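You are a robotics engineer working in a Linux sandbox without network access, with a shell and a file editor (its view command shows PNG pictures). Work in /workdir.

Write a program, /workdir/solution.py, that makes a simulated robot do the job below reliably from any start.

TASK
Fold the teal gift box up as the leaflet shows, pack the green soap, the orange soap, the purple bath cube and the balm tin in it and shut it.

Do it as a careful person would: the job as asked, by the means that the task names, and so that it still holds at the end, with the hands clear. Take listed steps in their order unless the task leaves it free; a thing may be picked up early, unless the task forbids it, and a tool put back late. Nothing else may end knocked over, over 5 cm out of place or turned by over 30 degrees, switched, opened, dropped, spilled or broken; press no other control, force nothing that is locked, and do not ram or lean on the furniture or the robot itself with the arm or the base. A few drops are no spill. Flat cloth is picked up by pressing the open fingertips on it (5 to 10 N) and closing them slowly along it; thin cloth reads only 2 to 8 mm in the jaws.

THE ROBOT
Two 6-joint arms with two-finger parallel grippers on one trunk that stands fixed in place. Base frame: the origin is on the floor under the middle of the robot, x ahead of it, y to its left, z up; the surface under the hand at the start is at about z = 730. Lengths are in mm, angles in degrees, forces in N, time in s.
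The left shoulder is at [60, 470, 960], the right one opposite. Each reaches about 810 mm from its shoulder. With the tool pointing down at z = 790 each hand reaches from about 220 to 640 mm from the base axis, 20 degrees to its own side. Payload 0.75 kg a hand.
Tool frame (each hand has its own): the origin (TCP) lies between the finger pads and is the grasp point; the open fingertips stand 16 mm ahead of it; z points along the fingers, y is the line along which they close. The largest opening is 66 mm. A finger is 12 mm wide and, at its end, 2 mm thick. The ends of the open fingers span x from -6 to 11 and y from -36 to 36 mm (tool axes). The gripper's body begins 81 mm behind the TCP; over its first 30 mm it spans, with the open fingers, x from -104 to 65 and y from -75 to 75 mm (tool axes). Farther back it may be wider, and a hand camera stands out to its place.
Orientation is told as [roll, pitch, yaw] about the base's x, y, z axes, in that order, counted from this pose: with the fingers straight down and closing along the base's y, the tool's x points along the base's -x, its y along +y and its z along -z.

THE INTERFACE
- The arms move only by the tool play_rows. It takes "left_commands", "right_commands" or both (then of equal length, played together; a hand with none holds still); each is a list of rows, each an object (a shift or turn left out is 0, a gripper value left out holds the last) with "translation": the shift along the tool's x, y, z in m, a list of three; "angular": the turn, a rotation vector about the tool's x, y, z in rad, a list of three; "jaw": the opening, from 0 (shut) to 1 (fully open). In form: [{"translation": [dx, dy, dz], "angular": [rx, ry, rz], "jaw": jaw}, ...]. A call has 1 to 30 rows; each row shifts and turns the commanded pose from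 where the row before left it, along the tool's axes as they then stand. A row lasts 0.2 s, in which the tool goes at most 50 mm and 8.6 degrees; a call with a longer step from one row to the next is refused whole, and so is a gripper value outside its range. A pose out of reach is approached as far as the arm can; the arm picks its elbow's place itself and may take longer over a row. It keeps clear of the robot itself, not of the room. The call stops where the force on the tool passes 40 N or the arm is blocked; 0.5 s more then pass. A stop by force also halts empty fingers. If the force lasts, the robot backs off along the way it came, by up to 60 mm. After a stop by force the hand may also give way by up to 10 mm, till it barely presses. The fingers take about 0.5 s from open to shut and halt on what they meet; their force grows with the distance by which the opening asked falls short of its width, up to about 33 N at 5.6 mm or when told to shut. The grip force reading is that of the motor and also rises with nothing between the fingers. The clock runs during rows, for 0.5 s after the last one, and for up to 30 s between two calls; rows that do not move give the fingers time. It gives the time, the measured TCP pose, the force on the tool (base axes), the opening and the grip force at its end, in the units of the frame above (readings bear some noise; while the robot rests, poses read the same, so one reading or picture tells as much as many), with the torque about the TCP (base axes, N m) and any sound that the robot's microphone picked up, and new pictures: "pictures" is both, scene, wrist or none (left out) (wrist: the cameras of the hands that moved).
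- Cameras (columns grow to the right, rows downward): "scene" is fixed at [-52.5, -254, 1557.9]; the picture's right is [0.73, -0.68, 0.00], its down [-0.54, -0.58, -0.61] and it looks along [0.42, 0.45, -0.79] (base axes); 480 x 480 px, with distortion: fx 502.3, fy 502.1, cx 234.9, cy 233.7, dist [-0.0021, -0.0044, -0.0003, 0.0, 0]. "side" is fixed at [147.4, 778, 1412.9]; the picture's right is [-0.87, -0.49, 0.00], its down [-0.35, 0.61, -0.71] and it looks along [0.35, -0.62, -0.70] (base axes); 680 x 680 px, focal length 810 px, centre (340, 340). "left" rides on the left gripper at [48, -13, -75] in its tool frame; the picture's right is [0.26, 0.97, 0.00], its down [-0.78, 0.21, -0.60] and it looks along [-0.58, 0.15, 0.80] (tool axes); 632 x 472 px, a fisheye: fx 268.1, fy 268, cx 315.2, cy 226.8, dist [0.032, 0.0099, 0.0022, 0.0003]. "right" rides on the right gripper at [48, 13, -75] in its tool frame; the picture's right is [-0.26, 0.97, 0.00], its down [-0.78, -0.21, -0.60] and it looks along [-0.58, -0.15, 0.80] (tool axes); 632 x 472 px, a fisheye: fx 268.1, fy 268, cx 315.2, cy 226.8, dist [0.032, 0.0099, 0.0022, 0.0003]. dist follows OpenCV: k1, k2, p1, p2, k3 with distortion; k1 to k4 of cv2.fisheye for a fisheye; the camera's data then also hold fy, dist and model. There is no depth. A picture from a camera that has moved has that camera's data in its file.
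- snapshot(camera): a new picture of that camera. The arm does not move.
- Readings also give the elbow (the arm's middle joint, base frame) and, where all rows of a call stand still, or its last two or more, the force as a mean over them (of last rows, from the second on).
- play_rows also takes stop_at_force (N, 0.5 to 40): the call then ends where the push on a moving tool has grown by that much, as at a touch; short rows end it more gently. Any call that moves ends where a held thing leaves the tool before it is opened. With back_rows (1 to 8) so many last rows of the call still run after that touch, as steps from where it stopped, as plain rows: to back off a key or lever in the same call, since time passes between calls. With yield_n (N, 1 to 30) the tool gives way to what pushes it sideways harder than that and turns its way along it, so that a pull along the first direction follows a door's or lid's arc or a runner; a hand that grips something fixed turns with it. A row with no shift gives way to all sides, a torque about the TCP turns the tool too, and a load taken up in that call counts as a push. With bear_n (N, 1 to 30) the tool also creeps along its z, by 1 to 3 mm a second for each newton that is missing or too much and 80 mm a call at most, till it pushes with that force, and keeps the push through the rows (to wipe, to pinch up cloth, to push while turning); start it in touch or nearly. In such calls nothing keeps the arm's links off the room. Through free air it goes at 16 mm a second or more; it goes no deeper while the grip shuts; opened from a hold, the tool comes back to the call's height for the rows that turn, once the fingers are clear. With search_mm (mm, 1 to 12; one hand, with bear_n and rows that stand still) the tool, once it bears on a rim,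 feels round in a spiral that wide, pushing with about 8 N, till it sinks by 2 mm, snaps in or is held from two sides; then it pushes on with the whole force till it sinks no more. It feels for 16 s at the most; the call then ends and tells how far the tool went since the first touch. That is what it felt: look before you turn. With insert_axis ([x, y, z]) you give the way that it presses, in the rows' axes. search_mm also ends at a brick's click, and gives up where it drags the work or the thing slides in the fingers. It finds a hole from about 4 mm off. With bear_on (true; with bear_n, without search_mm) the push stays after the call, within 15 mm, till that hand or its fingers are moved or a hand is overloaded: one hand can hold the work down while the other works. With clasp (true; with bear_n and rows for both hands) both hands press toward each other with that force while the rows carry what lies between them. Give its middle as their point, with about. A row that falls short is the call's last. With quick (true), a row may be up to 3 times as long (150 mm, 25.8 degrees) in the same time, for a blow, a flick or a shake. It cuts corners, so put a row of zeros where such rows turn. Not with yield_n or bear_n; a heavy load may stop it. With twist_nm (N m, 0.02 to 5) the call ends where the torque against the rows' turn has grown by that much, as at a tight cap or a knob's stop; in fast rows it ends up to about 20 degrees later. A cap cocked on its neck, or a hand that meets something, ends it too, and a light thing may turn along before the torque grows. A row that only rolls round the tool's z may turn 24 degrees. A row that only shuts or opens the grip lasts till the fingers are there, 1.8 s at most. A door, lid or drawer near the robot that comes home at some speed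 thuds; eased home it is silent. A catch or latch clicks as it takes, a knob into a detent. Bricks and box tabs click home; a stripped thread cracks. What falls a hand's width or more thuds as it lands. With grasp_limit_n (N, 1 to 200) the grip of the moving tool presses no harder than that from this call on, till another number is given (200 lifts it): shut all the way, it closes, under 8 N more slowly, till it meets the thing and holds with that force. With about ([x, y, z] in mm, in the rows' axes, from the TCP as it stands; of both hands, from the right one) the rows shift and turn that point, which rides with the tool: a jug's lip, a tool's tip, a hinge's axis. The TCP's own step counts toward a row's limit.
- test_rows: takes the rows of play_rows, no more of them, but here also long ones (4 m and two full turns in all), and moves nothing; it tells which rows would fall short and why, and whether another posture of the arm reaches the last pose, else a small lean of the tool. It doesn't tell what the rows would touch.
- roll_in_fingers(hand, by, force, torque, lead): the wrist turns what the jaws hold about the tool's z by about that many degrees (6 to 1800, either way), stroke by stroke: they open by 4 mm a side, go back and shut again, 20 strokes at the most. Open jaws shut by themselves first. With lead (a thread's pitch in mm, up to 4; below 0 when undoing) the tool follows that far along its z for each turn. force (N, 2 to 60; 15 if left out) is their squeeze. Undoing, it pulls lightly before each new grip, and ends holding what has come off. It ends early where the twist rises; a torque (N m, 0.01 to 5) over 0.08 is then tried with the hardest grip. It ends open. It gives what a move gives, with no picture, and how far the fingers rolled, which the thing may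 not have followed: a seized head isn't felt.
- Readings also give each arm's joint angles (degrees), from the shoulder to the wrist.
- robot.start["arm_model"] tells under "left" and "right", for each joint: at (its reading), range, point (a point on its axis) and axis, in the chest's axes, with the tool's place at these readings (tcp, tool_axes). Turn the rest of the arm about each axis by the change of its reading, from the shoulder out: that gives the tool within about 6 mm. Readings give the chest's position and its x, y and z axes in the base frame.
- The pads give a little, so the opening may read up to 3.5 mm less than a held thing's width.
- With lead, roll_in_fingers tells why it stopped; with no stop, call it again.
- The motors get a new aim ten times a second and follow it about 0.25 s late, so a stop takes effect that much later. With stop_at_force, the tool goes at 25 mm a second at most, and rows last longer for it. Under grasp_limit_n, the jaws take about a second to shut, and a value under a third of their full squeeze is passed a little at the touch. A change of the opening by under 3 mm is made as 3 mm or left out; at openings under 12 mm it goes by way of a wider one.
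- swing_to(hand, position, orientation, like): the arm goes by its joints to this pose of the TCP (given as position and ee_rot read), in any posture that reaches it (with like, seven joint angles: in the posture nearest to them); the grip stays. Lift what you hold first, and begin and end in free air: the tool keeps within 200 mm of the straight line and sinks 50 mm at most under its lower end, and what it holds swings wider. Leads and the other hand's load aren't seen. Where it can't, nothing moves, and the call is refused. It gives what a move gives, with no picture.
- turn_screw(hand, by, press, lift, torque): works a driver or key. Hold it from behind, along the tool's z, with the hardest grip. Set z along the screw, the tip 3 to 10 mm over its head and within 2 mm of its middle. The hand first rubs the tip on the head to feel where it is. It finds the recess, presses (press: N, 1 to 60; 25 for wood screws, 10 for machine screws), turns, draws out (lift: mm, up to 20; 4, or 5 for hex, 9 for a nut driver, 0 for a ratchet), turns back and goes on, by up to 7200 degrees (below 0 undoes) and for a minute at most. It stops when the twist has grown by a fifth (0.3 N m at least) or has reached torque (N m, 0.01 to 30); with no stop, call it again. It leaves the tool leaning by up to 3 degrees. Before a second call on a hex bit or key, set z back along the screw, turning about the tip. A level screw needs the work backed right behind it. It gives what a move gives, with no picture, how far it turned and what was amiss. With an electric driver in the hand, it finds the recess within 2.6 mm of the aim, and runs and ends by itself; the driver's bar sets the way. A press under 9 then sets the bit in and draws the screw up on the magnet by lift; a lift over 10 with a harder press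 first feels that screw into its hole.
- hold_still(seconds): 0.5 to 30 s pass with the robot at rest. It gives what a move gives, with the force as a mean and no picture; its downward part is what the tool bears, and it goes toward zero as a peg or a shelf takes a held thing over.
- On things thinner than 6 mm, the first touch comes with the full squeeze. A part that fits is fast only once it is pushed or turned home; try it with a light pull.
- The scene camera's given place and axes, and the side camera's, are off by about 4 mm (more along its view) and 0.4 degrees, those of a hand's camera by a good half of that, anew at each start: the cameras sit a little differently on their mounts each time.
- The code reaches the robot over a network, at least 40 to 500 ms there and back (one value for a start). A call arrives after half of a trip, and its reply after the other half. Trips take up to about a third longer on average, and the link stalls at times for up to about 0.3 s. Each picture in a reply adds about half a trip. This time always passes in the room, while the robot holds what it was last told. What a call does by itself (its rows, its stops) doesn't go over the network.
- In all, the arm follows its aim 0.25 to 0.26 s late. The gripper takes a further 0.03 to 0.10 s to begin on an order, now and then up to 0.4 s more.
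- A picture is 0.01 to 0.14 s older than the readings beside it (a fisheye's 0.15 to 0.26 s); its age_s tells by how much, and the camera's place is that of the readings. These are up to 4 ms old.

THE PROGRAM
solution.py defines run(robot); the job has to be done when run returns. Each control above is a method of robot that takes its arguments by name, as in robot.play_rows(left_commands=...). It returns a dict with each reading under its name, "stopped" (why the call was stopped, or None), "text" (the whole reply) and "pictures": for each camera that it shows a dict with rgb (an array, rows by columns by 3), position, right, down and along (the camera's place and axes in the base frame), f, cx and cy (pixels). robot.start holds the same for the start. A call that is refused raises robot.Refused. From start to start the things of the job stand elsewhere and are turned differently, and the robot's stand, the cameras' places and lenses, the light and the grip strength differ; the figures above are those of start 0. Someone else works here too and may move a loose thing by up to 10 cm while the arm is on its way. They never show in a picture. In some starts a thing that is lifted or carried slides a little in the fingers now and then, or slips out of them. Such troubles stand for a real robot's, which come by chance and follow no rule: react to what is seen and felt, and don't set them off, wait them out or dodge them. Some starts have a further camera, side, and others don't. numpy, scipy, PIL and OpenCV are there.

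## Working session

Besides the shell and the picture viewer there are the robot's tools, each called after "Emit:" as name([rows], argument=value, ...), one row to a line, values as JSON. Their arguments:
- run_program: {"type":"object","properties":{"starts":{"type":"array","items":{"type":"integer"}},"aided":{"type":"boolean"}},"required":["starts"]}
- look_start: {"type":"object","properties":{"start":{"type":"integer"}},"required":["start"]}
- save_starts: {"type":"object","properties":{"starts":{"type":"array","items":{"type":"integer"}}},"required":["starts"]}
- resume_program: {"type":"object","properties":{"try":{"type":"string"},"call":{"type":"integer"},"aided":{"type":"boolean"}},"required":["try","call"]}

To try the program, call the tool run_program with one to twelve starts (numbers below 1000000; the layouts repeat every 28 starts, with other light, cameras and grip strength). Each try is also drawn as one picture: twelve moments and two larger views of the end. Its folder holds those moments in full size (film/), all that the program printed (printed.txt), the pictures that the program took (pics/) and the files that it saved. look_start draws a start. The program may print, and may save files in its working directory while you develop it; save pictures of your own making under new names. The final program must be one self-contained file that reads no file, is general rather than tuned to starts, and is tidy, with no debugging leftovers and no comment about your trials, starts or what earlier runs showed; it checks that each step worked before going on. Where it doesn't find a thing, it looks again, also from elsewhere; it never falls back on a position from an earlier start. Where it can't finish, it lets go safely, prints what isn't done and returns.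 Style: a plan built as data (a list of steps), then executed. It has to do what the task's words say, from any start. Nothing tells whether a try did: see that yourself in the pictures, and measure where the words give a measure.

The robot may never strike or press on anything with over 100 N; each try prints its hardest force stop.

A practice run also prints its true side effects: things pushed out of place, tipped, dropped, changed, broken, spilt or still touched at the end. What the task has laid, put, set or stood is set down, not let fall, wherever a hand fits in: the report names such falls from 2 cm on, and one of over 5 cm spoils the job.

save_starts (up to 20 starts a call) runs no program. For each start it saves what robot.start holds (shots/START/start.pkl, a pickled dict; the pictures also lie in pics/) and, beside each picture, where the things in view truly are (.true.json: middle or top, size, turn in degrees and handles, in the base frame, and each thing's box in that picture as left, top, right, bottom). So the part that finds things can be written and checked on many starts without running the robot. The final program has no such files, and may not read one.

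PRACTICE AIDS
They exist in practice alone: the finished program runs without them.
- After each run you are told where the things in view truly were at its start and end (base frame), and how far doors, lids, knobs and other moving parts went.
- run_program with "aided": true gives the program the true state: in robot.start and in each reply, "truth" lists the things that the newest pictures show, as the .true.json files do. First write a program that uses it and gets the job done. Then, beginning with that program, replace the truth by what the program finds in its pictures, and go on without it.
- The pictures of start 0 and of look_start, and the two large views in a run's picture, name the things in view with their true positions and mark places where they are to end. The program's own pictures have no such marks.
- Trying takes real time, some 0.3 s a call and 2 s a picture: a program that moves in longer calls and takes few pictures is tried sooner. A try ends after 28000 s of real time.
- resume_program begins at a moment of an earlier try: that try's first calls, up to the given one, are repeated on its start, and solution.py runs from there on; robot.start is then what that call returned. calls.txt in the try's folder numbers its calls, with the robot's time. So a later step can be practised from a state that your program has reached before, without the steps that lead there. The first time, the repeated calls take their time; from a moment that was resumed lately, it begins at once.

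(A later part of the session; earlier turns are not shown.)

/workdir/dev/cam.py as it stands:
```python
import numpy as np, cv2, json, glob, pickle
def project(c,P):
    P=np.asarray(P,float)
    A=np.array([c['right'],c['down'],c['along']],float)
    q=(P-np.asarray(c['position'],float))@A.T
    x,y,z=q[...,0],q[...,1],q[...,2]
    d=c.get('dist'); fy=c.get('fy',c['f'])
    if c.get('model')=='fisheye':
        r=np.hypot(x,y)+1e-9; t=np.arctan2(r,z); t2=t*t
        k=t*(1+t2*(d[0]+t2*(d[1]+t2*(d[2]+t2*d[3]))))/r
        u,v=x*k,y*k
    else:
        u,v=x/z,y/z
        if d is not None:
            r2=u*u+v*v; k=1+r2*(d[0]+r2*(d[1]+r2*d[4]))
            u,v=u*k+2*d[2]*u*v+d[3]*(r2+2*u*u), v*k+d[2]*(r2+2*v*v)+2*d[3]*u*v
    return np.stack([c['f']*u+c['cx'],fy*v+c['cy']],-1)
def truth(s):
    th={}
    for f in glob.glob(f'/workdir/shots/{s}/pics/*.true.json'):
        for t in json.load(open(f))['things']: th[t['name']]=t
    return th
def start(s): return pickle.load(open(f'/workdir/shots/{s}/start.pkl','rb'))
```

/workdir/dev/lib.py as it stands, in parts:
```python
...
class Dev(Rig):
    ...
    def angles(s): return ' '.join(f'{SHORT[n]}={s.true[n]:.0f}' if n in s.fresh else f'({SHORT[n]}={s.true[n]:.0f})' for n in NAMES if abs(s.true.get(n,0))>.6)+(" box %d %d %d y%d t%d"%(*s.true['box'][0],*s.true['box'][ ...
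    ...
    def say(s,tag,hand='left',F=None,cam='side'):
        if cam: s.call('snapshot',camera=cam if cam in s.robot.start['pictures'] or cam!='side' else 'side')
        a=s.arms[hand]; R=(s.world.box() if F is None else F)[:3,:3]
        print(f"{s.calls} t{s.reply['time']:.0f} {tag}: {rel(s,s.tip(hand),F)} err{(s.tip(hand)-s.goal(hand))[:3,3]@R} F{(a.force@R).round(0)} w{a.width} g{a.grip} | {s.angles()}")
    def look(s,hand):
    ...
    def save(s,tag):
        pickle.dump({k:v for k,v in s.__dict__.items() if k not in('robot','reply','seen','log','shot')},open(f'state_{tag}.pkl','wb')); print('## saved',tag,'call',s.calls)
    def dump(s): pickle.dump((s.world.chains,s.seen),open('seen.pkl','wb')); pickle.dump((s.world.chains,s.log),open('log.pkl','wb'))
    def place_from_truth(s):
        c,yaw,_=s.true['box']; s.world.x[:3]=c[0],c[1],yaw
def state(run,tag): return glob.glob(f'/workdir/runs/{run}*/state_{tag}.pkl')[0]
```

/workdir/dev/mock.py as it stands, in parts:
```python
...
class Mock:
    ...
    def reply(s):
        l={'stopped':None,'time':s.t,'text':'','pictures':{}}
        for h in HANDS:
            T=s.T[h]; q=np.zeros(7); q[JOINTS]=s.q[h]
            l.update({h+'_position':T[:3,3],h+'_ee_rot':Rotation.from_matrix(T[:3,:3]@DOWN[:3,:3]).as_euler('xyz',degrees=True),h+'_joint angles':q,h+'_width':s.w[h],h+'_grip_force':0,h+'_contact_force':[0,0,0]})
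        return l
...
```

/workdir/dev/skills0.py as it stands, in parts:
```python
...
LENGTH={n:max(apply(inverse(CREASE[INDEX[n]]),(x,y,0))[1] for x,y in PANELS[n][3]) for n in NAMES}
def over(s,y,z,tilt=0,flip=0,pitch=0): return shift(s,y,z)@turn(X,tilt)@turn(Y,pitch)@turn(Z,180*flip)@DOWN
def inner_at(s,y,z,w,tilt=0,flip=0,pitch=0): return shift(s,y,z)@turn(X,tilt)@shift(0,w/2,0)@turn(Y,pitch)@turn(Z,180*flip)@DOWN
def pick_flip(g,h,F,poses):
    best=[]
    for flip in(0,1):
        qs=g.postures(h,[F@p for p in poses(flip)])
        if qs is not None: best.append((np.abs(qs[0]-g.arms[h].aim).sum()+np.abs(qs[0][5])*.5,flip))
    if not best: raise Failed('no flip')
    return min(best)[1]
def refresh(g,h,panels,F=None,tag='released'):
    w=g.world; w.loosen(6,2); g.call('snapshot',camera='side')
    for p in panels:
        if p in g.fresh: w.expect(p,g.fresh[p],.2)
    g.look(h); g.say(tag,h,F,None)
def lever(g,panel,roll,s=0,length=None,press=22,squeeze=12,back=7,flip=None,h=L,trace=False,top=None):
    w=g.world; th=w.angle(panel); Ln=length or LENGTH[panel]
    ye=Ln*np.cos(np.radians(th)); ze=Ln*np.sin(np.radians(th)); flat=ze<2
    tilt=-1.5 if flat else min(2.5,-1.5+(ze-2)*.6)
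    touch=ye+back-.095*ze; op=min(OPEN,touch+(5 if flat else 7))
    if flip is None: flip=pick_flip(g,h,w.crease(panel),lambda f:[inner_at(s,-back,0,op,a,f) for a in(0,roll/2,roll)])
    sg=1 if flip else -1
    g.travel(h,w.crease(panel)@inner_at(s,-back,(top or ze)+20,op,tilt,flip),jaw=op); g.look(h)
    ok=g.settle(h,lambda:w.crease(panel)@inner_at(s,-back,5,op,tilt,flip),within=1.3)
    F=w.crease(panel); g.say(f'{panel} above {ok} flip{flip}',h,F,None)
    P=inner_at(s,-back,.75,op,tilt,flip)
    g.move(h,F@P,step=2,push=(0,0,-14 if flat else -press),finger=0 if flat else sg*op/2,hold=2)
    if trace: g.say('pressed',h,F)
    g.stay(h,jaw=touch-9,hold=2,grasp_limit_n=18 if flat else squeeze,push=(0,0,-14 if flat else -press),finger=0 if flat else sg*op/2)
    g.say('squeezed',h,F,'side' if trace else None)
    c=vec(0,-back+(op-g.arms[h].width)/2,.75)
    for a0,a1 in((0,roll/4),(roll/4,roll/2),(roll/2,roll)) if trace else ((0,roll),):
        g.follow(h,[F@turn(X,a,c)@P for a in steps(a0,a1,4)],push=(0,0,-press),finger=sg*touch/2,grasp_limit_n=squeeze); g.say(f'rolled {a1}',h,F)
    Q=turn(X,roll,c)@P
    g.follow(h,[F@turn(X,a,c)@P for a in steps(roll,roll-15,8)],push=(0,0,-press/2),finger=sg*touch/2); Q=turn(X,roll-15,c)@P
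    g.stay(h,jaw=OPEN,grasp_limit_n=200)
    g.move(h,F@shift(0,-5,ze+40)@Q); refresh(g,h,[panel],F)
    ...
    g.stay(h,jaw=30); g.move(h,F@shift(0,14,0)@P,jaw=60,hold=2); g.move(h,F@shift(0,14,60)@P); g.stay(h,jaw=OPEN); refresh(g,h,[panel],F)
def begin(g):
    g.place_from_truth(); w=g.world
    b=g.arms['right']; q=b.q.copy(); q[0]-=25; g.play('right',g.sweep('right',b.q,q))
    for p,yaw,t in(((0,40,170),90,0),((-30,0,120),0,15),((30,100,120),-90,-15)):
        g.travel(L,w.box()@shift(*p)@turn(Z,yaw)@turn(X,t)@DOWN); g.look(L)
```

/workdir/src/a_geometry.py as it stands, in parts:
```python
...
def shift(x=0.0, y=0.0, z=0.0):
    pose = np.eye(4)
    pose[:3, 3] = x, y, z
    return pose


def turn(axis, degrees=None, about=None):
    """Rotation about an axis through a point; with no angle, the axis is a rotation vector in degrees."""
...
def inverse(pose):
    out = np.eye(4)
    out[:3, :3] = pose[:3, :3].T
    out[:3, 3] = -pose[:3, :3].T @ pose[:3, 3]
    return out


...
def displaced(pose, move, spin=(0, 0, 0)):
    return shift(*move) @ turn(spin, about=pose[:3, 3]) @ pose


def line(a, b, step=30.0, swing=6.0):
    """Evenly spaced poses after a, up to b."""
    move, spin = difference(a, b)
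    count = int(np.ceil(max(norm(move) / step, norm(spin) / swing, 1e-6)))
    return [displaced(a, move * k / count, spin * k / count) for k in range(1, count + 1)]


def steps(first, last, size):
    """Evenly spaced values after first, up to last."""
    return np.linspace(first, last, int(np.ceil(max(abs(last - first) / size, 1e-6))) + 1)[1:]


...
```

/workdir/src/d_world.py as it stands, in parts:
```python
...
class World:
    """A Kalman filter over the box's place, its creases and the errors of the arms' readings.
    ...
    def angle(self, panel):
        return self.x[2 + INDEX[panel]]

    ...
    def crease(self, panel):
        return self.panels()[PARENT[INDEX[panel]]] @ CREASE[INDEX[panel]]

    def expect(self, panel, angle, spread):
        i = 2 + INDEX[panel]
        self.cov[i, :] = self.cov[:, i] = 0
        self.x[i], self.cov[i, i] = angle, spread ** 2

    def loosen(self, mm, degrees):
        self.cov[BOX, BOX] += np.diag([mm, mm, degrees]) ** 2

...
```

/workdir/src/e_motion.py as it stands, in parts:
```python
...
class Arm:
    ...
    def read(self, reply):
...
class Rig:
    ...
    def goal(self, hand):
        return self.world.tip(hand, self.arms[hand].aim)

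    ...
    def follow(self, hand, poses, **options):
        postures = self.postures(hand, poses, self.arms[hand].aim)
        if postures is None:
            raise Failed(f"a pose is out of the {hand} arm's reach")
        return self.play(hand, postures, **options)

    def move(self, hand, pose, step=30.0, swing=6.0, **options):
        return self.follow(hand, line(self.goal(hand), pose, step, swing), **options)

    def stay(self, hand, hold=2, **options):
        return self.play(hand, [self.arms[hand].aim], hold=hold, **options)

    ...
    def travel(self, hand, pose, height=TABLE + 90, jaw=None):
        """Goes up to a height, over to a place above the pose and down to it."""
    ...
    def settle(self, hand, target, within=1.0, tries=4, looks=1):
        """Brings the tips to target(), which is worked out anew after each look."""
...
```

Emit:
resume_program(try="016_start19", call=89, aided=true)

```text
start 19: the program ran to its end; ended at 265 s after 95 calls; force stops 0; side effects: none; picture: runs/017_start19/film.png
truly, at the start (base frame, mm): teal gift box middle [380.0, 225.0, 731.0], turned -8.0 degrees; green soap middle [463.0, -88.0, 747.0], turned -146.0 degrees; teal gift box inside top [380.0, 226.0, 732.0], turned -8.0 degrees; orange soap middle [346.0, -58.0, 747.0], turned -153.0 degrees; purple bath cube middle [388.0, -131.0, 747.0], turned -144.0 degrees; balm tin middle [421.0, -15.0, 747.0], turned -150.0 degrees; teal gift box front wall middle [368.0, 139.0, 731.0], turned to -0.0 degrees (shut 90.0, open 0.0); teal gift box wall top middle [364.0, 110.0, 731.0], turned to -0.0 degrees (shut 90.0, open 0.0); teal gift box inner wall middle [360.0, 81.0, 731.0], turned to 0.0 degrees (shut 90.0, open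 0.0); teal gift box right front ear middle [485.0, 123.0, 731.0], turned to -0.0 degrees (shut 90.0, open 0.0); teal gift box right side middle [497.0, 209.0, 731.0], turned to -0.0 degrees (shut 90.0, open 0.0); teal gift box left front ear middle [251.0, 155.0, 731.0], turned to -0.0 degrees (shut 90.0, open 0.0); teal gift box left side middle [263.0, 241.0, 731.0], turned to -0.0 degrees (shut 90.0, open 0.0); teal gift box back wall middle [392.0, 311.0, 731.0], turned to -0.0 degrees (shut 90.0, open 0.0); bamboo soap board middle [404.0, -73.0, 734.0], turned -150.0 degrees; teal gift box right back ear middle [508.0, 294.0, 731.0], turned to 0.0 degrees (shut 90.0, open 0.0)
truly, at the end (base frame, mm): teal gift box middle [340.0, 251.0, 731.0], turned -12.0 degrees; green soap middle [463.0, -88.0, 747.0], turned -146.0 degrees; teal gift box inside top [340.0, 253.0, 732.0], turned -12.0 degrees; orange soap middle [346.0, -58.0, 747.0], turned -153.0 degrees; purple bath cube middle [388.0, -131.0, 747.0], turned -144.0 degrees; balm tin middle [421.0, -15.0, 747.0], turned -150.0 degrees; teal gift box right side middle [435.0, 232.0, 757.0], turned to 76.4 degrees (shut 90.0, open 0.0); teal gift box right front ear middle [418.0, 147.0, 757.0], turned to -1.2 degrees (shut 90.0, open 0.0); teal gift box right back ear middle [453.0, 316.0, 757.0], turned to -1.2 degrees (shut 90.0, open 0.0); teal gift box front wall middle [322.0, 167.0, 731.0], turned to 0.6 degrees (shut 90.0, open 0.0); teal gift box back wall middle [358.0, 336.0, 731.0], turned to -0.2 degrees (shut 90.0, open 0.0); teal gift box wall top middle [316.0, 138.0, 732.0], turned to 0.5 degrees (shut 90.0, open 0.0); teal gift box inner wall middle [311.0, 110.0, 732.0], turned to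 0.3 degrees (shut 90.0, open 0.0); teal gift box right lid wing middle [481.0, 399.0, 731.0], turned to 0.1 degrees (shut 90.0, open 0.0); teal gift box lid middle [375.0, 418.0, 731.0], turned to 0.1 degrees (shut 90.0, open 0.0); teal gift box left side middle [224.0, 276.0, 732.0], turned to 1.2 degrees (shut 90.0, open 0.0)
truly, parts that move: teal gift box front wall turns from 90 (shut) to 0 (open) degrees: -0 at the start, -0 to 0.9 on the way, 0.6 at the end; teal gift box wall top turns from 90 (shut) to 0 (open) degrees: -0 at the start, -0 to 0.5 on the way, 0.5 at the end; teal gift box inner wall turns from 90 (shut) to 0 (open) degrees: 0 at the start, 0 to 0.3 on the way, 0.3 at the end; teal gift box right front ear turns from 90 (shut) to 0 (open) degrees: -0 at the start, -2.2 to 0.2 on the way, -1.2 at the end; teal gift box right side turns from 90 (shut) to 0 (open) degrees: -0 at the start, -0 to 140.8 on the way, 76.4 at the end; teal gift box left front ear turns from 90 (shut) to 0 (open) degrees: -0 at the start, -0 to -0 on the way, -0 at the end; teal gift box left side turns from 90 (shut) to 0 (open) degrees: -0 at the start, -0 to 1.7 on the way, 1.2 at the end; teal gift box back wall turns from 90 (shut) to 0 (open) degrees: -0 at the start, -1.3 to 0.3 on the way, -0.2 at the end
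2.5 -2.2 -0.2] F[-3. -6.  4.] w22.9 g0.1 | rs=60 ls=1 fw=1 box 345 238 731 y-10 t0
98 t120 pinched: [ 3.4 -0.4 15.4] [ 0.2 -0.1 -0.1] err[ 3.4 -0.4  0.4] F[ 5. 12. -5.] w1.1 g18.2 | rs=88 ls=1 box 342 236 735 y-10 t2
100 t122 bent: [ 3.1 -5.8 16. ] [24.7 -0.2  0. ] err[3.1 0.7 2.3] F[ 5.  8. -6.] w1.1 g18.0 | rs=112 ls=2 box 341 236 735 y-9 t2
   M [-16.7  20.4  22. ]
103 t144 back: [ 0.8 -1.3 14.6] [ 0.2  0.2 -0.6] err[ 0.8 -1.3 -0.4] F[ -5. -10.   2.] w1.1 g17.6 | rs=88 ls=2 fw=1 box 342 240 734 y-10 t2
   M [17.  -4.2 -6. ]
109 t150 released: [-1.3 14.3 75.7] [ 0.1 -0.1 -0.7] err[-1.4  0.2  0.9] F[ 1.  1. -5.] w65.9 g0.0 | rs=65 ls=1 box 342 240 731 y-10 t0
121 t166 bent: [ 0.3 -5.3 16. ] [24.8 -0.4  0.6] err[0.2 1.  2.2] F[ 5.  8. -6.] w0.7 g25.7 | rs=112 ls=2 box 341 240 735 y-9 t2
   M [-12.7  19.   17. ]
128 t173 released: [-2.7 14.5 74.8] [ 0.1 -0.3 -0.2] err[-2.8  0.5 -0.2] F[-1. -1. -6.] w65.9 g0.1 | rs=65 ls=1 box 342 243 731 y-10 t0
138 t187 bent: [ 1.2 -9.9 12.2] [39.9 -0.1  0.2] err[ 1.2 -0.4  0.5] F[1. 3. 4.] w1.9 g5.4 | rs=127 ls=1 box 339 241 733 y-9 t1
   M [-25.5 -16.    2. ]
145 t195 released: [-0.8 12.7 75.4] [ 0.1 -0.2 -0.4] err[-0.9 -1.3  0.5] F[-1. -2. -6.] w65.5 g0.0 | rs=69 ls=1 box 341 245 731 y-11 t0
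154 t207 bent: [ 1.6 -9.8 11.6] [39.8 -0.3  0.4] err[ 1.5 -0.2  0. ] F[1. 3. 3.] w0.7 g26.7 | rs=128 ls=1 box 339 244 733 y-10 t1
   M [-27.  -12.7   1. ]
161 t214 released: [-0.5 13.2 74.6] [-0.2 -0.3 -0.4] err[-0.6 -0.9 -0.5] F[-0.  1. -5.] w65.9 g0.0 | rs=71 ls=1 rfe=-1 box 340 249 731 y-11 t0
169 t224 wedged: [ 1.4 10.1 12.3] [-0.1 -0.2  0. ] err[ 1.4 -0.9 -0.8] F[-2. -4.  2.] w10.0 g0.3 | rs=73 ls=1 rfe=-1 box 343 248 731 y-11 t0
172 t227 pinched: [ 4.1  0.2 15.8] [ 0.3 -0.3 -0.4] err[4.1 0.3 0.8] F[ 4. 11. -5.] w1.1 g21.3 | rs=88 ls=1 rfe=-1 box 340 247 733 y-12 t1
174 t230 bent: [  3.5 -10.5  10.4] [52.9 -0.3 -0.3] err[3.4 1.4 1.3] F[2. 4. 4.] w1.1 g22.0 | rs=141 ls=1 rfe=-2 rbe=-2 box 339 246 733 y-11 t1
   M [-36.5   3.5  10. ]
176 t233 back: [ 1.8 -1.1 15. ] [ 0.6 -0.1 -0.4] err[ 1.8 -1.1  0. ] F[ -4. -10.   3.] w1.1 g22.1 | rs=90 ls=1 rfe=-1 rbe=-1 fw=1 bw=-1 box 340 252 733 y-12 t1
   M [18.7 -6.3 -7. ]
182 t239 released: [-0.3 14.4 75.5] [ 0.2 -0.2 -0.5] err[-0.4  0.3  0.5] F[ 0.  1. -6.] w65.9 g0.0 | rs=76 ls=1 rfe=-1 rbe=-1 box 340 251 731 y-12 t0
## saved x call 182
184 t265 later: [107.6  -7.6  81.5] [  1.   -0.7 -90.1] err[ 2.2 -4.4  6.5] F[ 3. -1. -3.] w65.9 g0.1 | rs=76 ls=1 rfe=-1 rbe=-1 box 340 251 731 y-12 t0
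```

```bash
cd /workdir; sed -i "s/h+'_grip_force':0,/h+'_grip_force':0,h+'_torque':[0,0,0],/" dev/mock.py; python3 - <<'E'
p='dev/skills0.py'; s=open(p).read()
a=s.index('def lever'); b=s.index('def begin')
s=s[:a]+'''def lever(g,panel,roll,s=0,length=None,press=22,squeeze=7,back=8,flip=None,h=L,trace=False,top=None):
    w=g.world; th=w.angle(panel); Ln=length or LENGTH[panel]
    ye=Ln*np.cos(np.radians(th)); ze=Ln*np.sin(np.radians(th)); flat=ze<2
    tilt=-1.5 if flat else min(2.5,-1.5+(ze-2)*.6)
    touch=ye+back-.095*ze; op=min(OPEN,touch+(4.5 if flat else 7))
    if flip is None: flip=pick_flip(g,h,w.crease(panel),lambda f:[inner_at(s,-back,0,op,a,f) for a in(0,roll/2,roll)])
    sg=1 if flip else -1
    g.travel(h,w.crease(panel)@inner_at(s,-back,(top or ze)+20,op,tilt,flip),jaw=op); g.look(h)
    ok=g.settle(h,lambda:w.crease(panel)@inner_at(s,-back,6,op,tilt,flip),within=1.3)
    F=w.crease(panel)
    if trace or not ok: g.say(f'{panel} above {ok} flip{flip}',h,F,None)
    P=inner_at(s,-back,.75,op,tilt,flip); pu=dict(push=(0,0,-14 if flat else -press),finger=0 if flat else sg*op/2)
    g.move(h,F@P,step=2,hold=1,**pu)
    g.stay(h,jaw=touch-4,hold=0,grasp_limit_n=18 if flat else 10,**pu)
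    g.say('squeezed',h,F,'side' if trace else None)
    c=vec(0,-back+(op-g.arms[h].width)/2,.75)
    for a0,a1 in((0,roll/4),(roll/4,roll/2),(roll/2,roll)) if trace else ((0,roll),):
        ok=g.follow(h,[F@turn(X,a,c)@P for a in steps(a0,a1,4)],push=(0,0,-press),finger=sg*touch/2,jaw=touch-20,grasp_limit_n=squeeze); g.say(f'rolled {a1}',h,F)
        if not ok: break
    Q=inverse(F)@g.goal(h)
    g.follow(h,[F@turn(X,-8,c)@Q,F@turn(X,-16,c)@Q]*1,jaw=OPEN,grasp_limit_n=200); Q=inverse(F)@g.goal(h)
    g.move(h,F@shift(0,-5,ze+40)@Q); refresh(g,h,[panel],F)
def polar(r,a): return r*vec(0,np.cos(np.radians(a)),np.sin(np.radians(a)))
def outer_at(s,p,w,tilt=0,flip=0): return shift(s,p[1],p[2])@turn(X,tilt)@shift(0,-w/2,0)@turn(Z,180*flip)@DOWN
def flatten(g,panel,to,s=0,flip=None,h=L,trace=False,hand_over=132):
    w=g.world; th=w.angle(panel); Ln=LENGTH[panel]
    ye=Ln*np.cos(np.radians(th)); ze=Ln*np.sin(np.radians(th)); z0=max(3,ze-22)
    yi=z0/np.tan(np.radians(th)); lo,hi=min(yi,ye)-7,max(yi,ye)+7; op=max(hi-lo,24); mid=(lo+hi)/2
    depth=ze-z0; tilt=hand_over-90+2
    if flip is None: flip=pick_flip(g,h,w.crease(panel),lambda f:[turn(X,a)@over(s,0,35,0,f) for a in(0,tilt/2,tilt)])
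    sg=1 if flip else -1
    g.travel(h,w.crease(panel)@over(s,mid,ze+25,0,flip),jaw=op); g.look(h)
    ok=g.settle(h,lambda:w.crease(panel)@over(s,mid,z0,0,flip),within=2)
    F=w.crease(panel); path=[];jaws=[]
    for a in steps(th,85,6):
        e=polar(Ln,a); gap=depth/np.tan(np.radians(a))
        path.append(F@over(s,e[1]-gap/2,e[2]-depth,0,flip)); jaws.append(max(0,gap-3))
    g.follow(h,[F@over(s,(ye+yi)/2,z0,0,flip)],jaw=max(0,ye-yi-3),hold=1,grasp_limit_n=200)
    rho=Ln-depth-1; P=over(s,0,rho,0,flip)
    g.follow(h,path+[F@P]*2,jaw=jaws+[0,0])
    if trace: g.say('pinched',h,F)
    g.follow(h,[F@turn(X,a)@P for a in steps(0,tilt,5)],push=(0,0,-4))
    if trace: g.say('bent',h,F)
    def at(a): return polar(rho,a)+polar(1,a-90)
    gap=Ln-rho+9
    g.follow(h,[F@outer_at(s,at(hand_over),x,tilt,flip) for x in(6,12,18)],jaw=[12,18,18],push=(0,0,-5),finger=-sg*9)
    if trace: g.say('opened',h,F)
    k=7; ws=np.linspace(18,gap,k)
    g.follow(h,[F@outer_at(s,at(a),x,t,flip) for a,x,t in zip(np.linspace(hand_over,150,k),ws,np.linspace(tilt,0,k+1)[1:])],jaw=list(ws),push=(0,0,-6),finger=-sg*gap/2)
    if trace: g.say('upright',h,F)
    g.follow(h,[F@outer_at(s,at(a),gap,0,flip) for a in steps(150,to,5)],push=(0,0,-7),finger=-sg*gap/2,hold=2); g.say('flat',h,F)
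    g.follow(h,[F@outer_at(s,at(a),gap,0,flip) for a in steps(to,125,10)]+[F@outer_at(s,at(115)+Y*k*8,gap+k*8,0,flip) for k in(1,2,3)],jaw=[gap]*len(steps(to,125,10))+[gap+k*8 for k in(1,2,3)])
    g.move(h,shift(z=50)@g.goal(h),jaw=OPEN); refresh(g,h,[panel],F)
def drag(g,at,yaw,move,spin,press=12,h=L):
    w=g.world; P=shift(*at,0)@turn(Z,yaw)@DOWN
    g.travel(h,w.box()@shift(z=25)@P,jaw=OPEN); g.look(h); B=w.box(); T=B@shift(z=.75)@P
    g.move(h,T,step=6,push=(0,0,-press),hold=1)
    B1=displaced(B,(*move,0),(0,0,spin)); g.follow(h,[b@shift(z=.75)@P for b in line(B,B1,12,3)],push=(0,0,-press),hold=1)
    M=g.tip(h)@inverse(T)@B; g.move(h,shift(z=50)@g.goal(h)); w.x[:3]=M[0,3],M[1,3],np.degrees(np.arctan2(M[1,0],M[0,0])); x=w.x[:3].copy()
    w.loosen(12,8); n=g.look(h); print('drag',at,'wanted',B1[:2,3],np.degrees(np.arctan2(B1[1,0],B1[0,0])).round(1),'hand',x,'seen',w.x[:3],n,g.angles())
'''+s[b:]
open(p,'w').write(s)
E
cat > solution.py <<'E'
import sys; sys.path.insert(0,'/workdir/dev')
from skills0 import *
def run(robot):
    g=Dev(robot,state('016','a')); w=g.world
    try:
        drag(g,(0,0),90,(15,40),0)
        drag(g,(0,0),90,(0,0),-15)
        drag(g,(0,86),90,(0,0),15)
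        drag(g,(118,0),0,(0,0),10,press=8)
        drag(g,(0,0),90,(420-w.x[0],255-w.x[1]),-w.x[2],press=6)
        g.save('b')
        for panel in('right side','left side'):
            for i in range(3):
                if w.angle(panel)<19: lever(g,panel,52 if w.angle(panel)<8 and panel[0]=='r' else 42,trace=i==0)
            g.save(panel[0]+'1')
            if w.angle(panel)>=17: flatten(g,panel,165,trace=True)
            g.save(panel[0]+'2')
    finally: g.dump()
E
python3 dev/mock.py 19 runs/016_start19/state_a.pkl 2>&1 | cut -c1-150 | tail -3; python3 - <<'E'
import sys; sys.path.insert(0,'/workdir/dev')
from mock import *
import lib, skills0
os.chdir('/tmp/mock'); time.sleep=lambda t:0; lib.World.observe=lambda *a,**k:100
m=Mock(19); g=Dev(m); g.place_from_truth(); g.world.x[:3]=420,255,0
for p in('right side','left side'): g.world.expect(p,22,1); skills0.flatten(g,p,165)
E
```

```text
121 t121 released: [-3.1 11.8 62.3] [-23.2  -0.8 180. ] err[-3.1 -5.7  9.6] F[0. 0. 0.] w66.0 g0.0 |  box 380 225 731 y-8 t0
## saved l1 call 121
## saved l2 call 121
13 t20 flat: [ -0.5 -56.4   1.6] [-1.3  0.5  0.3] err[-0.5 -8.5 -8.6] F[0. 0. 0.] w27.228756044459246 g0.0 |  box 380 225 731 y-8 t0
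17 t23 released: [  2.8 -11.2  99.6] [ 1.4 -0.9  0. ] err[ 2.8  4.6 16.8] F[0. 0. 0.] w66.0 g0.0 |  box 380 225 731 y-8 t0
28 t39 flat: [  0.8 -48.7   6.9] [ -0.1   0.3 179.7] err[ 0.8 -0.8 -3.3] F[0. 0. 0.] w27.228756044459246 g0.0 |  box 380 225 731 y-8 t0
32 t42 released: [ -4.6 -20.1  95.6] [  1.5  -0.9 179.9] err[-4.6 -4.3 12.8] F[0. 0. 0.] w66.0 g0.0 |  box 380 225 731 y-8 t0
```

```bash
cd /workdir && ls -la . src dev runs && cat solution.py && wc -l src/*.py dev/*.py
```

```text
.:
total 44
drwxr-xr-x  8 agent agent 4096 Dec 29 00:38 .
drwxr-xr-x 22 root  root  4096 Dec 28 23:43 ..
drwxr-xr-x  3 agent agent 4096 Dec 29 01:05 dev
-rw-r--r--  1 agent agent  909 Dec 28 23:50 geo.py
drwxr-xr-x  2 agent agent 4096 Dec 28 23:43 pics
drwxr-xr-x 17 agent agent 4096 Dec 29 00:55 runs
drwxr-xr-x 30 agent agent 4096 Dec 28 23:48 shots
-rw-r--r--  1 agent agent  718 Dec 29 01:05 solution.py
drwxr-xr-x  2 agent agent 4096 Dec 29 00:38 src
drwxr-xr-x  3 agent agent 4096 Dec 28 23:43 start0
-rw-r--r--  1 agent agent  633 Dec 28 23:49 summ.py

dev:
total 76
drwxr-xr-x 3 agent agent 4096 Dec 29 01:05 .
drwxr-xr-x 8 agent agent 4096 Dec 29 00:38 ..
drwxr-xr-x 2 agent agent 4096 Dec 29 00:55 __pycache__
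-rw-r--r-- 1 agent agent 1929 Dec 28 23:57 base.py
-rw-r--r-- 1 agent agent 2052 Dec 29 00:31 calib.py
-rw-r--r-- 1 agent agent  925 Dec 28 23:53 cam.py
-rw-r--r-- 1 agent agent 1426 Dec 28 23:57 kin.py
-rw-r--r-- 1 agent agent 3637 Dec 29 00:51 lib.py
-rw-r--r-- 1 agent agent 2240 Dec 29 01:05 mock.py
-rw-r--r-- 1 agent agent 8336 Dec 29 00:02 model.py
-rw-r--r-- 1 agent agent 7782 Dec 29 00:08 rig.py
-rw-r--r-- 1 agent agent 1143 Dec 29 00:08 sheet.py
-rw-r--r-- 1 agent agent 5555 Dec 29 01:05 skills0.py
-rw-r--r-- 1 agent agent  619 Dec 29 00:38 t1.py
-rw-r--r-- 1 agent agent  984 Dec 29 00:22 tops.py

runs:
total 68
drwxr-xr-x 17 agent agent 4096 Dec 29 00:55 .
drwxr-xr-x  8 agent agent 4096 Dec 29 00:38 ..
drwxr-xr-x  4 agent agent 4096 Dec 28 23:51 003_start0
drwxr-xr-x  4 agent agent 4096 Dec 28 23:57 004_start0
drwxr-xr-x  4 agent agent 4096 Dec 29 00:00 005_start24
drwxr-xr-x  4 agent agent 4096 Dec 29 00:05 006_start24
drwxr-xr-x  4 agent agent 4096 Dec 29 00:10 007_start24
drwxr-xr-x  4 agent agent 4096 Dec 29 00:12 008_start24
drwxr-xr-x  4 agent agent 4096 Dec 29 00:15 009_start24
drwxr-xr-x  4 agent agent 4096 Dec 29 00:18 010_start24
drwxr-xr-x  4 agent agent 4096 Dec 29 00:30 011_start23
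drwxr-xr-x  4 agent agent 4096 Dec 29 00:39 012_start19
drwxr-xr-x  4 agent agent 4096 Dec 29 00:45 013_start19
drwxr-xr-x  4 agent agent 4096 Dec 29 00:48 014_start19
drwxr-xr-x  4 agent agent 4096 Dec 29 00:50 015_start19
drwxr-xr-x  4 agent agent 4096 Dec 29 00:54 016_start19
drwxr-xr-x  4 agent agent 4096 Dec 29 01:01 017_start19

src:
total 52
drwxr-xr-x 2 agent agent 4096 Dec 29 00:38 .
drwxr-xr-x 8 agent agent 4096 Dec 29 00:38 ..
-rw-r--r-- 1 agent agent 4658 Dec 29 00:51 a_geometry.py
-rw-r--r-- 1 agent agent 4271 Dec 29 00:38 b_blank.py
-rw-r--r-- 1 agent agent 5111 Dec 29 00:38 c_picture.py
-rw-r--r-- 1 agent agent 6480 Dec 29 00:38 d_world.py
-rw-r--r-- 1 agent agent 8302 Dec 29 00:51 e_motion.py
import sys; sys.path.insert(0,'/workdir/dev')
from skills0 import *
def run(robot):
    g=Dev(robot,state('016','a')); w=g.world
    try:
        drag(g,(0,0),90,(15,40),0)
        drag(g,(0,0),90,(0,0),-15)
        drag(g,(0,86),90,(0,0),15)
        drag(g,(118,0),0,(0,0),10,press=8)
        drag(g,(0,0),90,(420-w.x[0],255-w.x[1]),-w.x[2],press=6)
        g.save('b')
        for panel in('right side','left side'):
            for i in range(3):
                if w.angle(panel)<19: lever(g,panel,52 if w.angle(panel)<8 and panel[0]=='r' else 42,trace=i==0)
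            g.save(panel[0]+'1')
            if w.angle(panel)>=17: flatten(g,panel,165,trace=True)
            g.save(panel[0]+'2')
    finally: g.dump()
  138 src/a_geometry.py
   93 src/b_blank.py
   94 src/c_picture.py
  133 src/d_world.py
  183 src/e_motion.py
   37 dev/base.py
   33 dev/calib.py
   23 dev/cam.py
   32 dev/kin.py
   51 dev/lib.py
   39 dev/mock.py
  148 dev/model.py
  133 dev/rig.py
   17 dev/sheet.py
   82 dev/skills0.py
   11 dev/t1.py
   19 dev/tops.py
 1266 total
```

```bash
cd /workdir && cat src/a_geometry.py src/b_blank.py
```

```text
import time

import cv2
import numpy as np
from scipy.spatial.transform import Rotation

X, Y, Z = np.eye(3)
TABLE = 730.0
HANDS = ("left", "right")


def vec(*values):
    return np.array(values, float)


def norm(v):
    return np.linalg.norm(v, axis=-1)


def shift(x=0.0, y=0.0, z=0.0):
    pose = np.eye(4)
    pose[:3, 3] = x, y, z
    return pose


def turn(axis, degrees=None, about=None):
    """Rotation about an axis through a point; with no angle, the axis is a rotation vector in degrees."""
    size = float(np.linalg.norm(axis))
    pose = np.eye(4)
    if size < 1e-12:
        return pose
    x, y, z = np.asarray(axis, float) / size
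    angle = np.radians(size if degrees is None else degrees)
    cross = np.array([[0, -z, y], [z, 0, -x], [-y, x, 0]])
    pose[:3, :3] += np.sin(angle) * cross + (1 - np.cos(angle)) * cross @ cross
    if about is not None:
        pose[:3, 3] = about - pose[:3, :3] @ about
    return pose


def frame(axes, origin):
    """Pose from three nearly orthogonal axes and an origin."""
    u, _, v = np.linalg.svd(np.array(axes, float).T)
    pose = shift(*origin)
    pose[:3, :3] = u @ v
    return pose


def inverse(pose):
    out = np.eye(4)
    out[:3, :3] = pose[:3, :3].T
    out[:3, 3] = -pose[:3, :3].T @ pose[:3, 3]
    return out


def apply(pose, points):
    return np.asarray(points, float) @ pose[:3, :3].T + pose[:3, 3]


def difference(a, b):
    """Shift (mm) and rotation vector (degrees) that take pose a to pose b."""
    return b[:3, 3] - a[:3, 3], Rotation.from_matrix(b[:3, :3] @ a[:3, :3].T).as_rotvec(degrees=True)


def displaced(pose, move, spin=(0, 0, 0)):
    return shift(*move) @ turn(spin, about=pose[:3, 3]) @ pose


def line(a, b, step=30.0, swing=6.0):
    """Evenly spaced poses after a, up to b."""
    move, spin = difference(a, b)
    count = int(np.ceil(max(norm(move) / step, norm(spin) / swing, 1e-6)))
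    return [displaced(a, move * k / count, spin * k / count) for k in range(1, count + 1)]


def steps(first, last, size):
    """Evenly spaced values after first, up to last."""
    return np.linspace(first, last, int(np.ceil(max(abs(last - first) / size, 1e-6))) + 1)[1:]


def wrap(degrees):
    return (degrees + 180.0) % 360.0 - 180.0


DOWN = turn(Y, 180)
TIP = shift(3.5, 0, 16)
JOINTS = [0, 1, 3, 4, 5, 6]


class Chain:
    """Kinematics of one arm, from joint angles in degrees to the frame between the fingertips."""

    def __init__(self, model, chest):
        self.at = vec(*model["at"])[JOINTS]
        self.points = np.array(model["point"])[JOINTS] + chest
        self.axes = np.array(model["axis"])[JOINTS]
        self.axes /= norm(self.axes)[:, None]
        self.limits = np.array(model["range"])[JOINTS]
        self.tip = frame(model["tool_axes"], model["tcp"] + chest) @ TIP
        self.shoulder = self.points[1]

    def forward(self, q):
        pose, points, axes = np.eye(4), [], []
        for point, axis, angle in zip(self.points, self.axes, q - self.at):
            points.append(apply(pose, point))
            axes.append(pose[:3, :3] @ axis)
            pose = pose @ turn(axis, angle, point)
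        return pose @ self.tip, np.array(points), np.array(axes)

    def solve(self, goal, q=None):
        """Joint angles for a pose, near q or in the ordinary posture, and what is left of the distance."""
        fresh = q is None
        q = self.seed(goal) if fresh else q.copy()
        for _ in range(25):
            pose, points, axes = self.forward(q)
            move, spin = difference(pose, goal)
            error = np.r_[move, 3.5 * spin]
            if norm(error) < 0.02:
                break
            slope = np.hstack([np.radians(np.cross(axes, pose[:3, 3] - points)), 3.5 * axes]).T
            change = np.linalg.solve(slope.T @ slope + 0.006 * np.eye(6), slope.T @ error)
            q += change * min(1.0, 25.0 / np.abs(change).max())
        if fresh:
            q[5] = wrap(q[5])
        return q, norm(error)

    def seed(self, goal):
        q = vec(self.at[0], 35, 85, 0, 60, 0)
        now = self.forward(q)[0][:3, 3] - self.shoulder
        wanted = apply(goal, (0, 0, -216)) - self.shoulder
        q[0] += self.axes[0, 2] * wrap(np.degrees(np.arctan2(wanted[1], wanted[0]) - np.arctan2(now[1], now[0])))
        pose, _, axes = self.forward(q)
        q[5] = np.degrees(np.arctan2(np.cross(pose[:3, 0], goal[:3, 0]) @ axes[5], pose[:3, 0] @ goal[:3, 0]))
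        return q

    def margin(self, q):
        """Degrees left before the nearest joint limit or the wrist's straight posture."""
        return min((q - self.limits[:, 0]).min(), (self.limits[:, 1] - q).min(), q[4] - 10, q[2] - 16)
CARD = 1.5


def mirrored(outline):
    return [(-x, y) for x, y in outline][::-1]


def symmetric(outline):
    return outline + mirrored(outline)


SIDE = [(91, -57.2), (145, -57.2), (145, 57.2), (91, 57.2)]
BACK_EAR = [(93.7, 57.2), (143.5, 57.2), (143.5, 96), (133.5, 116.3), (93.7, 116.3)]
FRONT_EAR = [(x, -y) for x, y in BACK_EAR][::-1]
WING = [(87.3, 119), (96, 120.5), (105, 126.3), (115, 137), (125, 152.3), (134.5, 170.5), (134.5, 202.5), (87.3, 220.5)]

# The blank laid flat, seen from its inside: x along the base, y toward the lid.
# Each panel has its parent, a point on its crease, the crease's axis and its outline.
PANELS = {
    "base": (None, (0, 0), (1, 0), symmetric([(91, -59.6), (91, 59.6)])),
    "right side": ("base", (91, 0), (0, -1), SIDE),
    "left side": ("base", (-91, 0), (0, 1), mirrored(SIDE)),
    "right front ear": ("right side", (118, -57.2), (-1, 0), FRONT_EAR),
    "left front ear": ("left side", (-118, -57.2), (-1, 0), mirrored(FRONT_EAR)),
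    "right back ear": ("right side", (118, 57.2), (1, 0), BACK_EAR),
    "left back ear": ("left side", (-118, 57.2), (1, 0), mirrored(BACK_EAR)),
    "front wall": ("base", (0, -59.6), (-1, 0), symmetric([(91.5, -113.5), (91.5, -59.6)])),
    "wall top": ("front wall", (0, -113.5), (-1, 0), symmetric([(89, -118.4), (89, -113.5)])),
    "inner wall": ("wall top", (0, -118.4), (-1, 0), symmetric([(86, -171.5), (88.7, -118.4)])),
    "back wall": ("base", (0, 59.6), (1, 0), symmetric([(91, 59.6), (91, 113.5)])),
    "lid": ("back wall", (0, 113.5), (1, 0), symmetric([(87.3, 113.5), (87.3, 225.2)])),
    "lid flap": ("lid", (0, 225.2), (1, 0), symmetric([(83, 225.2), (72, 272)])),
    "right lid wing": ("lid", (87.3, 186.5), (0, -1), WING),
    "left lid wing": ("lid", (-87.3, 186.5), (0, 1), mirrored(WING)),
}
NAMES = list(PANELS)
INDEX = {name: i for i, name in enumerate(NAMES)}
PARENT = [INDEX.get(PANELS[name][0]) for name in NAMES]
# A crease's frame has x along the crease, y toward the panel and z out of the parent's inside face.
CREASE = [frame([(*axis, 0), (-axis[1], axis[0], 0), Z], (*point, 0)) for _, point, axis, _ in PANELS.values()]


def carried_by():
    """For each panel, which creases move it."""
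    table = np.eye(len(NAMES), dtype=bool)
    for i in range(1, len(NAMES)):
        table[i] |= table[PARENT[i]]
    return table[:, 1:]


def borders():
    """Per panel its bounding lines; and points along all outlines, with their outward normals and panels."""
    lines = np.zeros((len(NAMES), 8, 3))
    lines[:, :, 2] = -1e3
    points, normals, owners = [], [], []
    for i, name in enumerate(NAMES):
        outline = np.array(PANELS[name][3], float)
        for j, (a, b) in enumerate(zip(outline, np.roll(outline, -1, 0))):
            normal = vec(b[1] - a[1], a[0] - b[0]) / norm(b - a)
            lines[i, j] = *normal, -normal @ a
            count = max(1, int(norm(b - a) / 5))
            for k in range(count):
                x, y = a + (b - a) * (k + 0.5) / count
                if y < -171 and 30 < abs(x) < 71:
                    if not 37 < abs(x) < 64:
                        continue
                    y -= 2.3
                points.append((x, y, 0))
                normals.append((*normal, 0))
                owners.append(i)
    return lines, np.array(points), np.array(normals), np.array(owners)


CARRIED = carried_by()
BOUNDS, EDGE_POINTS, EDGE_NORMALS, EDGE_OWNERS = borders()


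def placed_panels(base, angles):
    """For each panel, the pose that takes flat coordinates to the room."""
    poses = [base]
    for i in range(1, len(NAMES)):
        poses.append(poses[PARENT[i]] @ turn(CREASE[i][:3, 0], angles[i - 1], CREASE[i][:3, 3]))
    return np.array(poses)


def cast(poses, origin, rays, grow=0.0):
    """How far along each ray each panel is met; infinite where it is missed."""
    start = np.einsum("pji,pj->pi", poses[:, :3, :3], origin - poses[:, :3, 3])
    way = rays @ poses[:, :3, :3]
    depth = -start[:, None, 2] / np.where(np.abs(way[..., 2]) < 1e-9, 1e-9, way[..., 2])
    hit = start[:, None, :2] + depth[..., None] * way[..., :2]
    outside = (hit @ BOUNDS[:, :, :2].transpose(0, 2, 1) + BOUNDS[:, None, :, 2]).max(2)
    return np.where((outside < grow) & (depth > 0), depth, np.inf)
```

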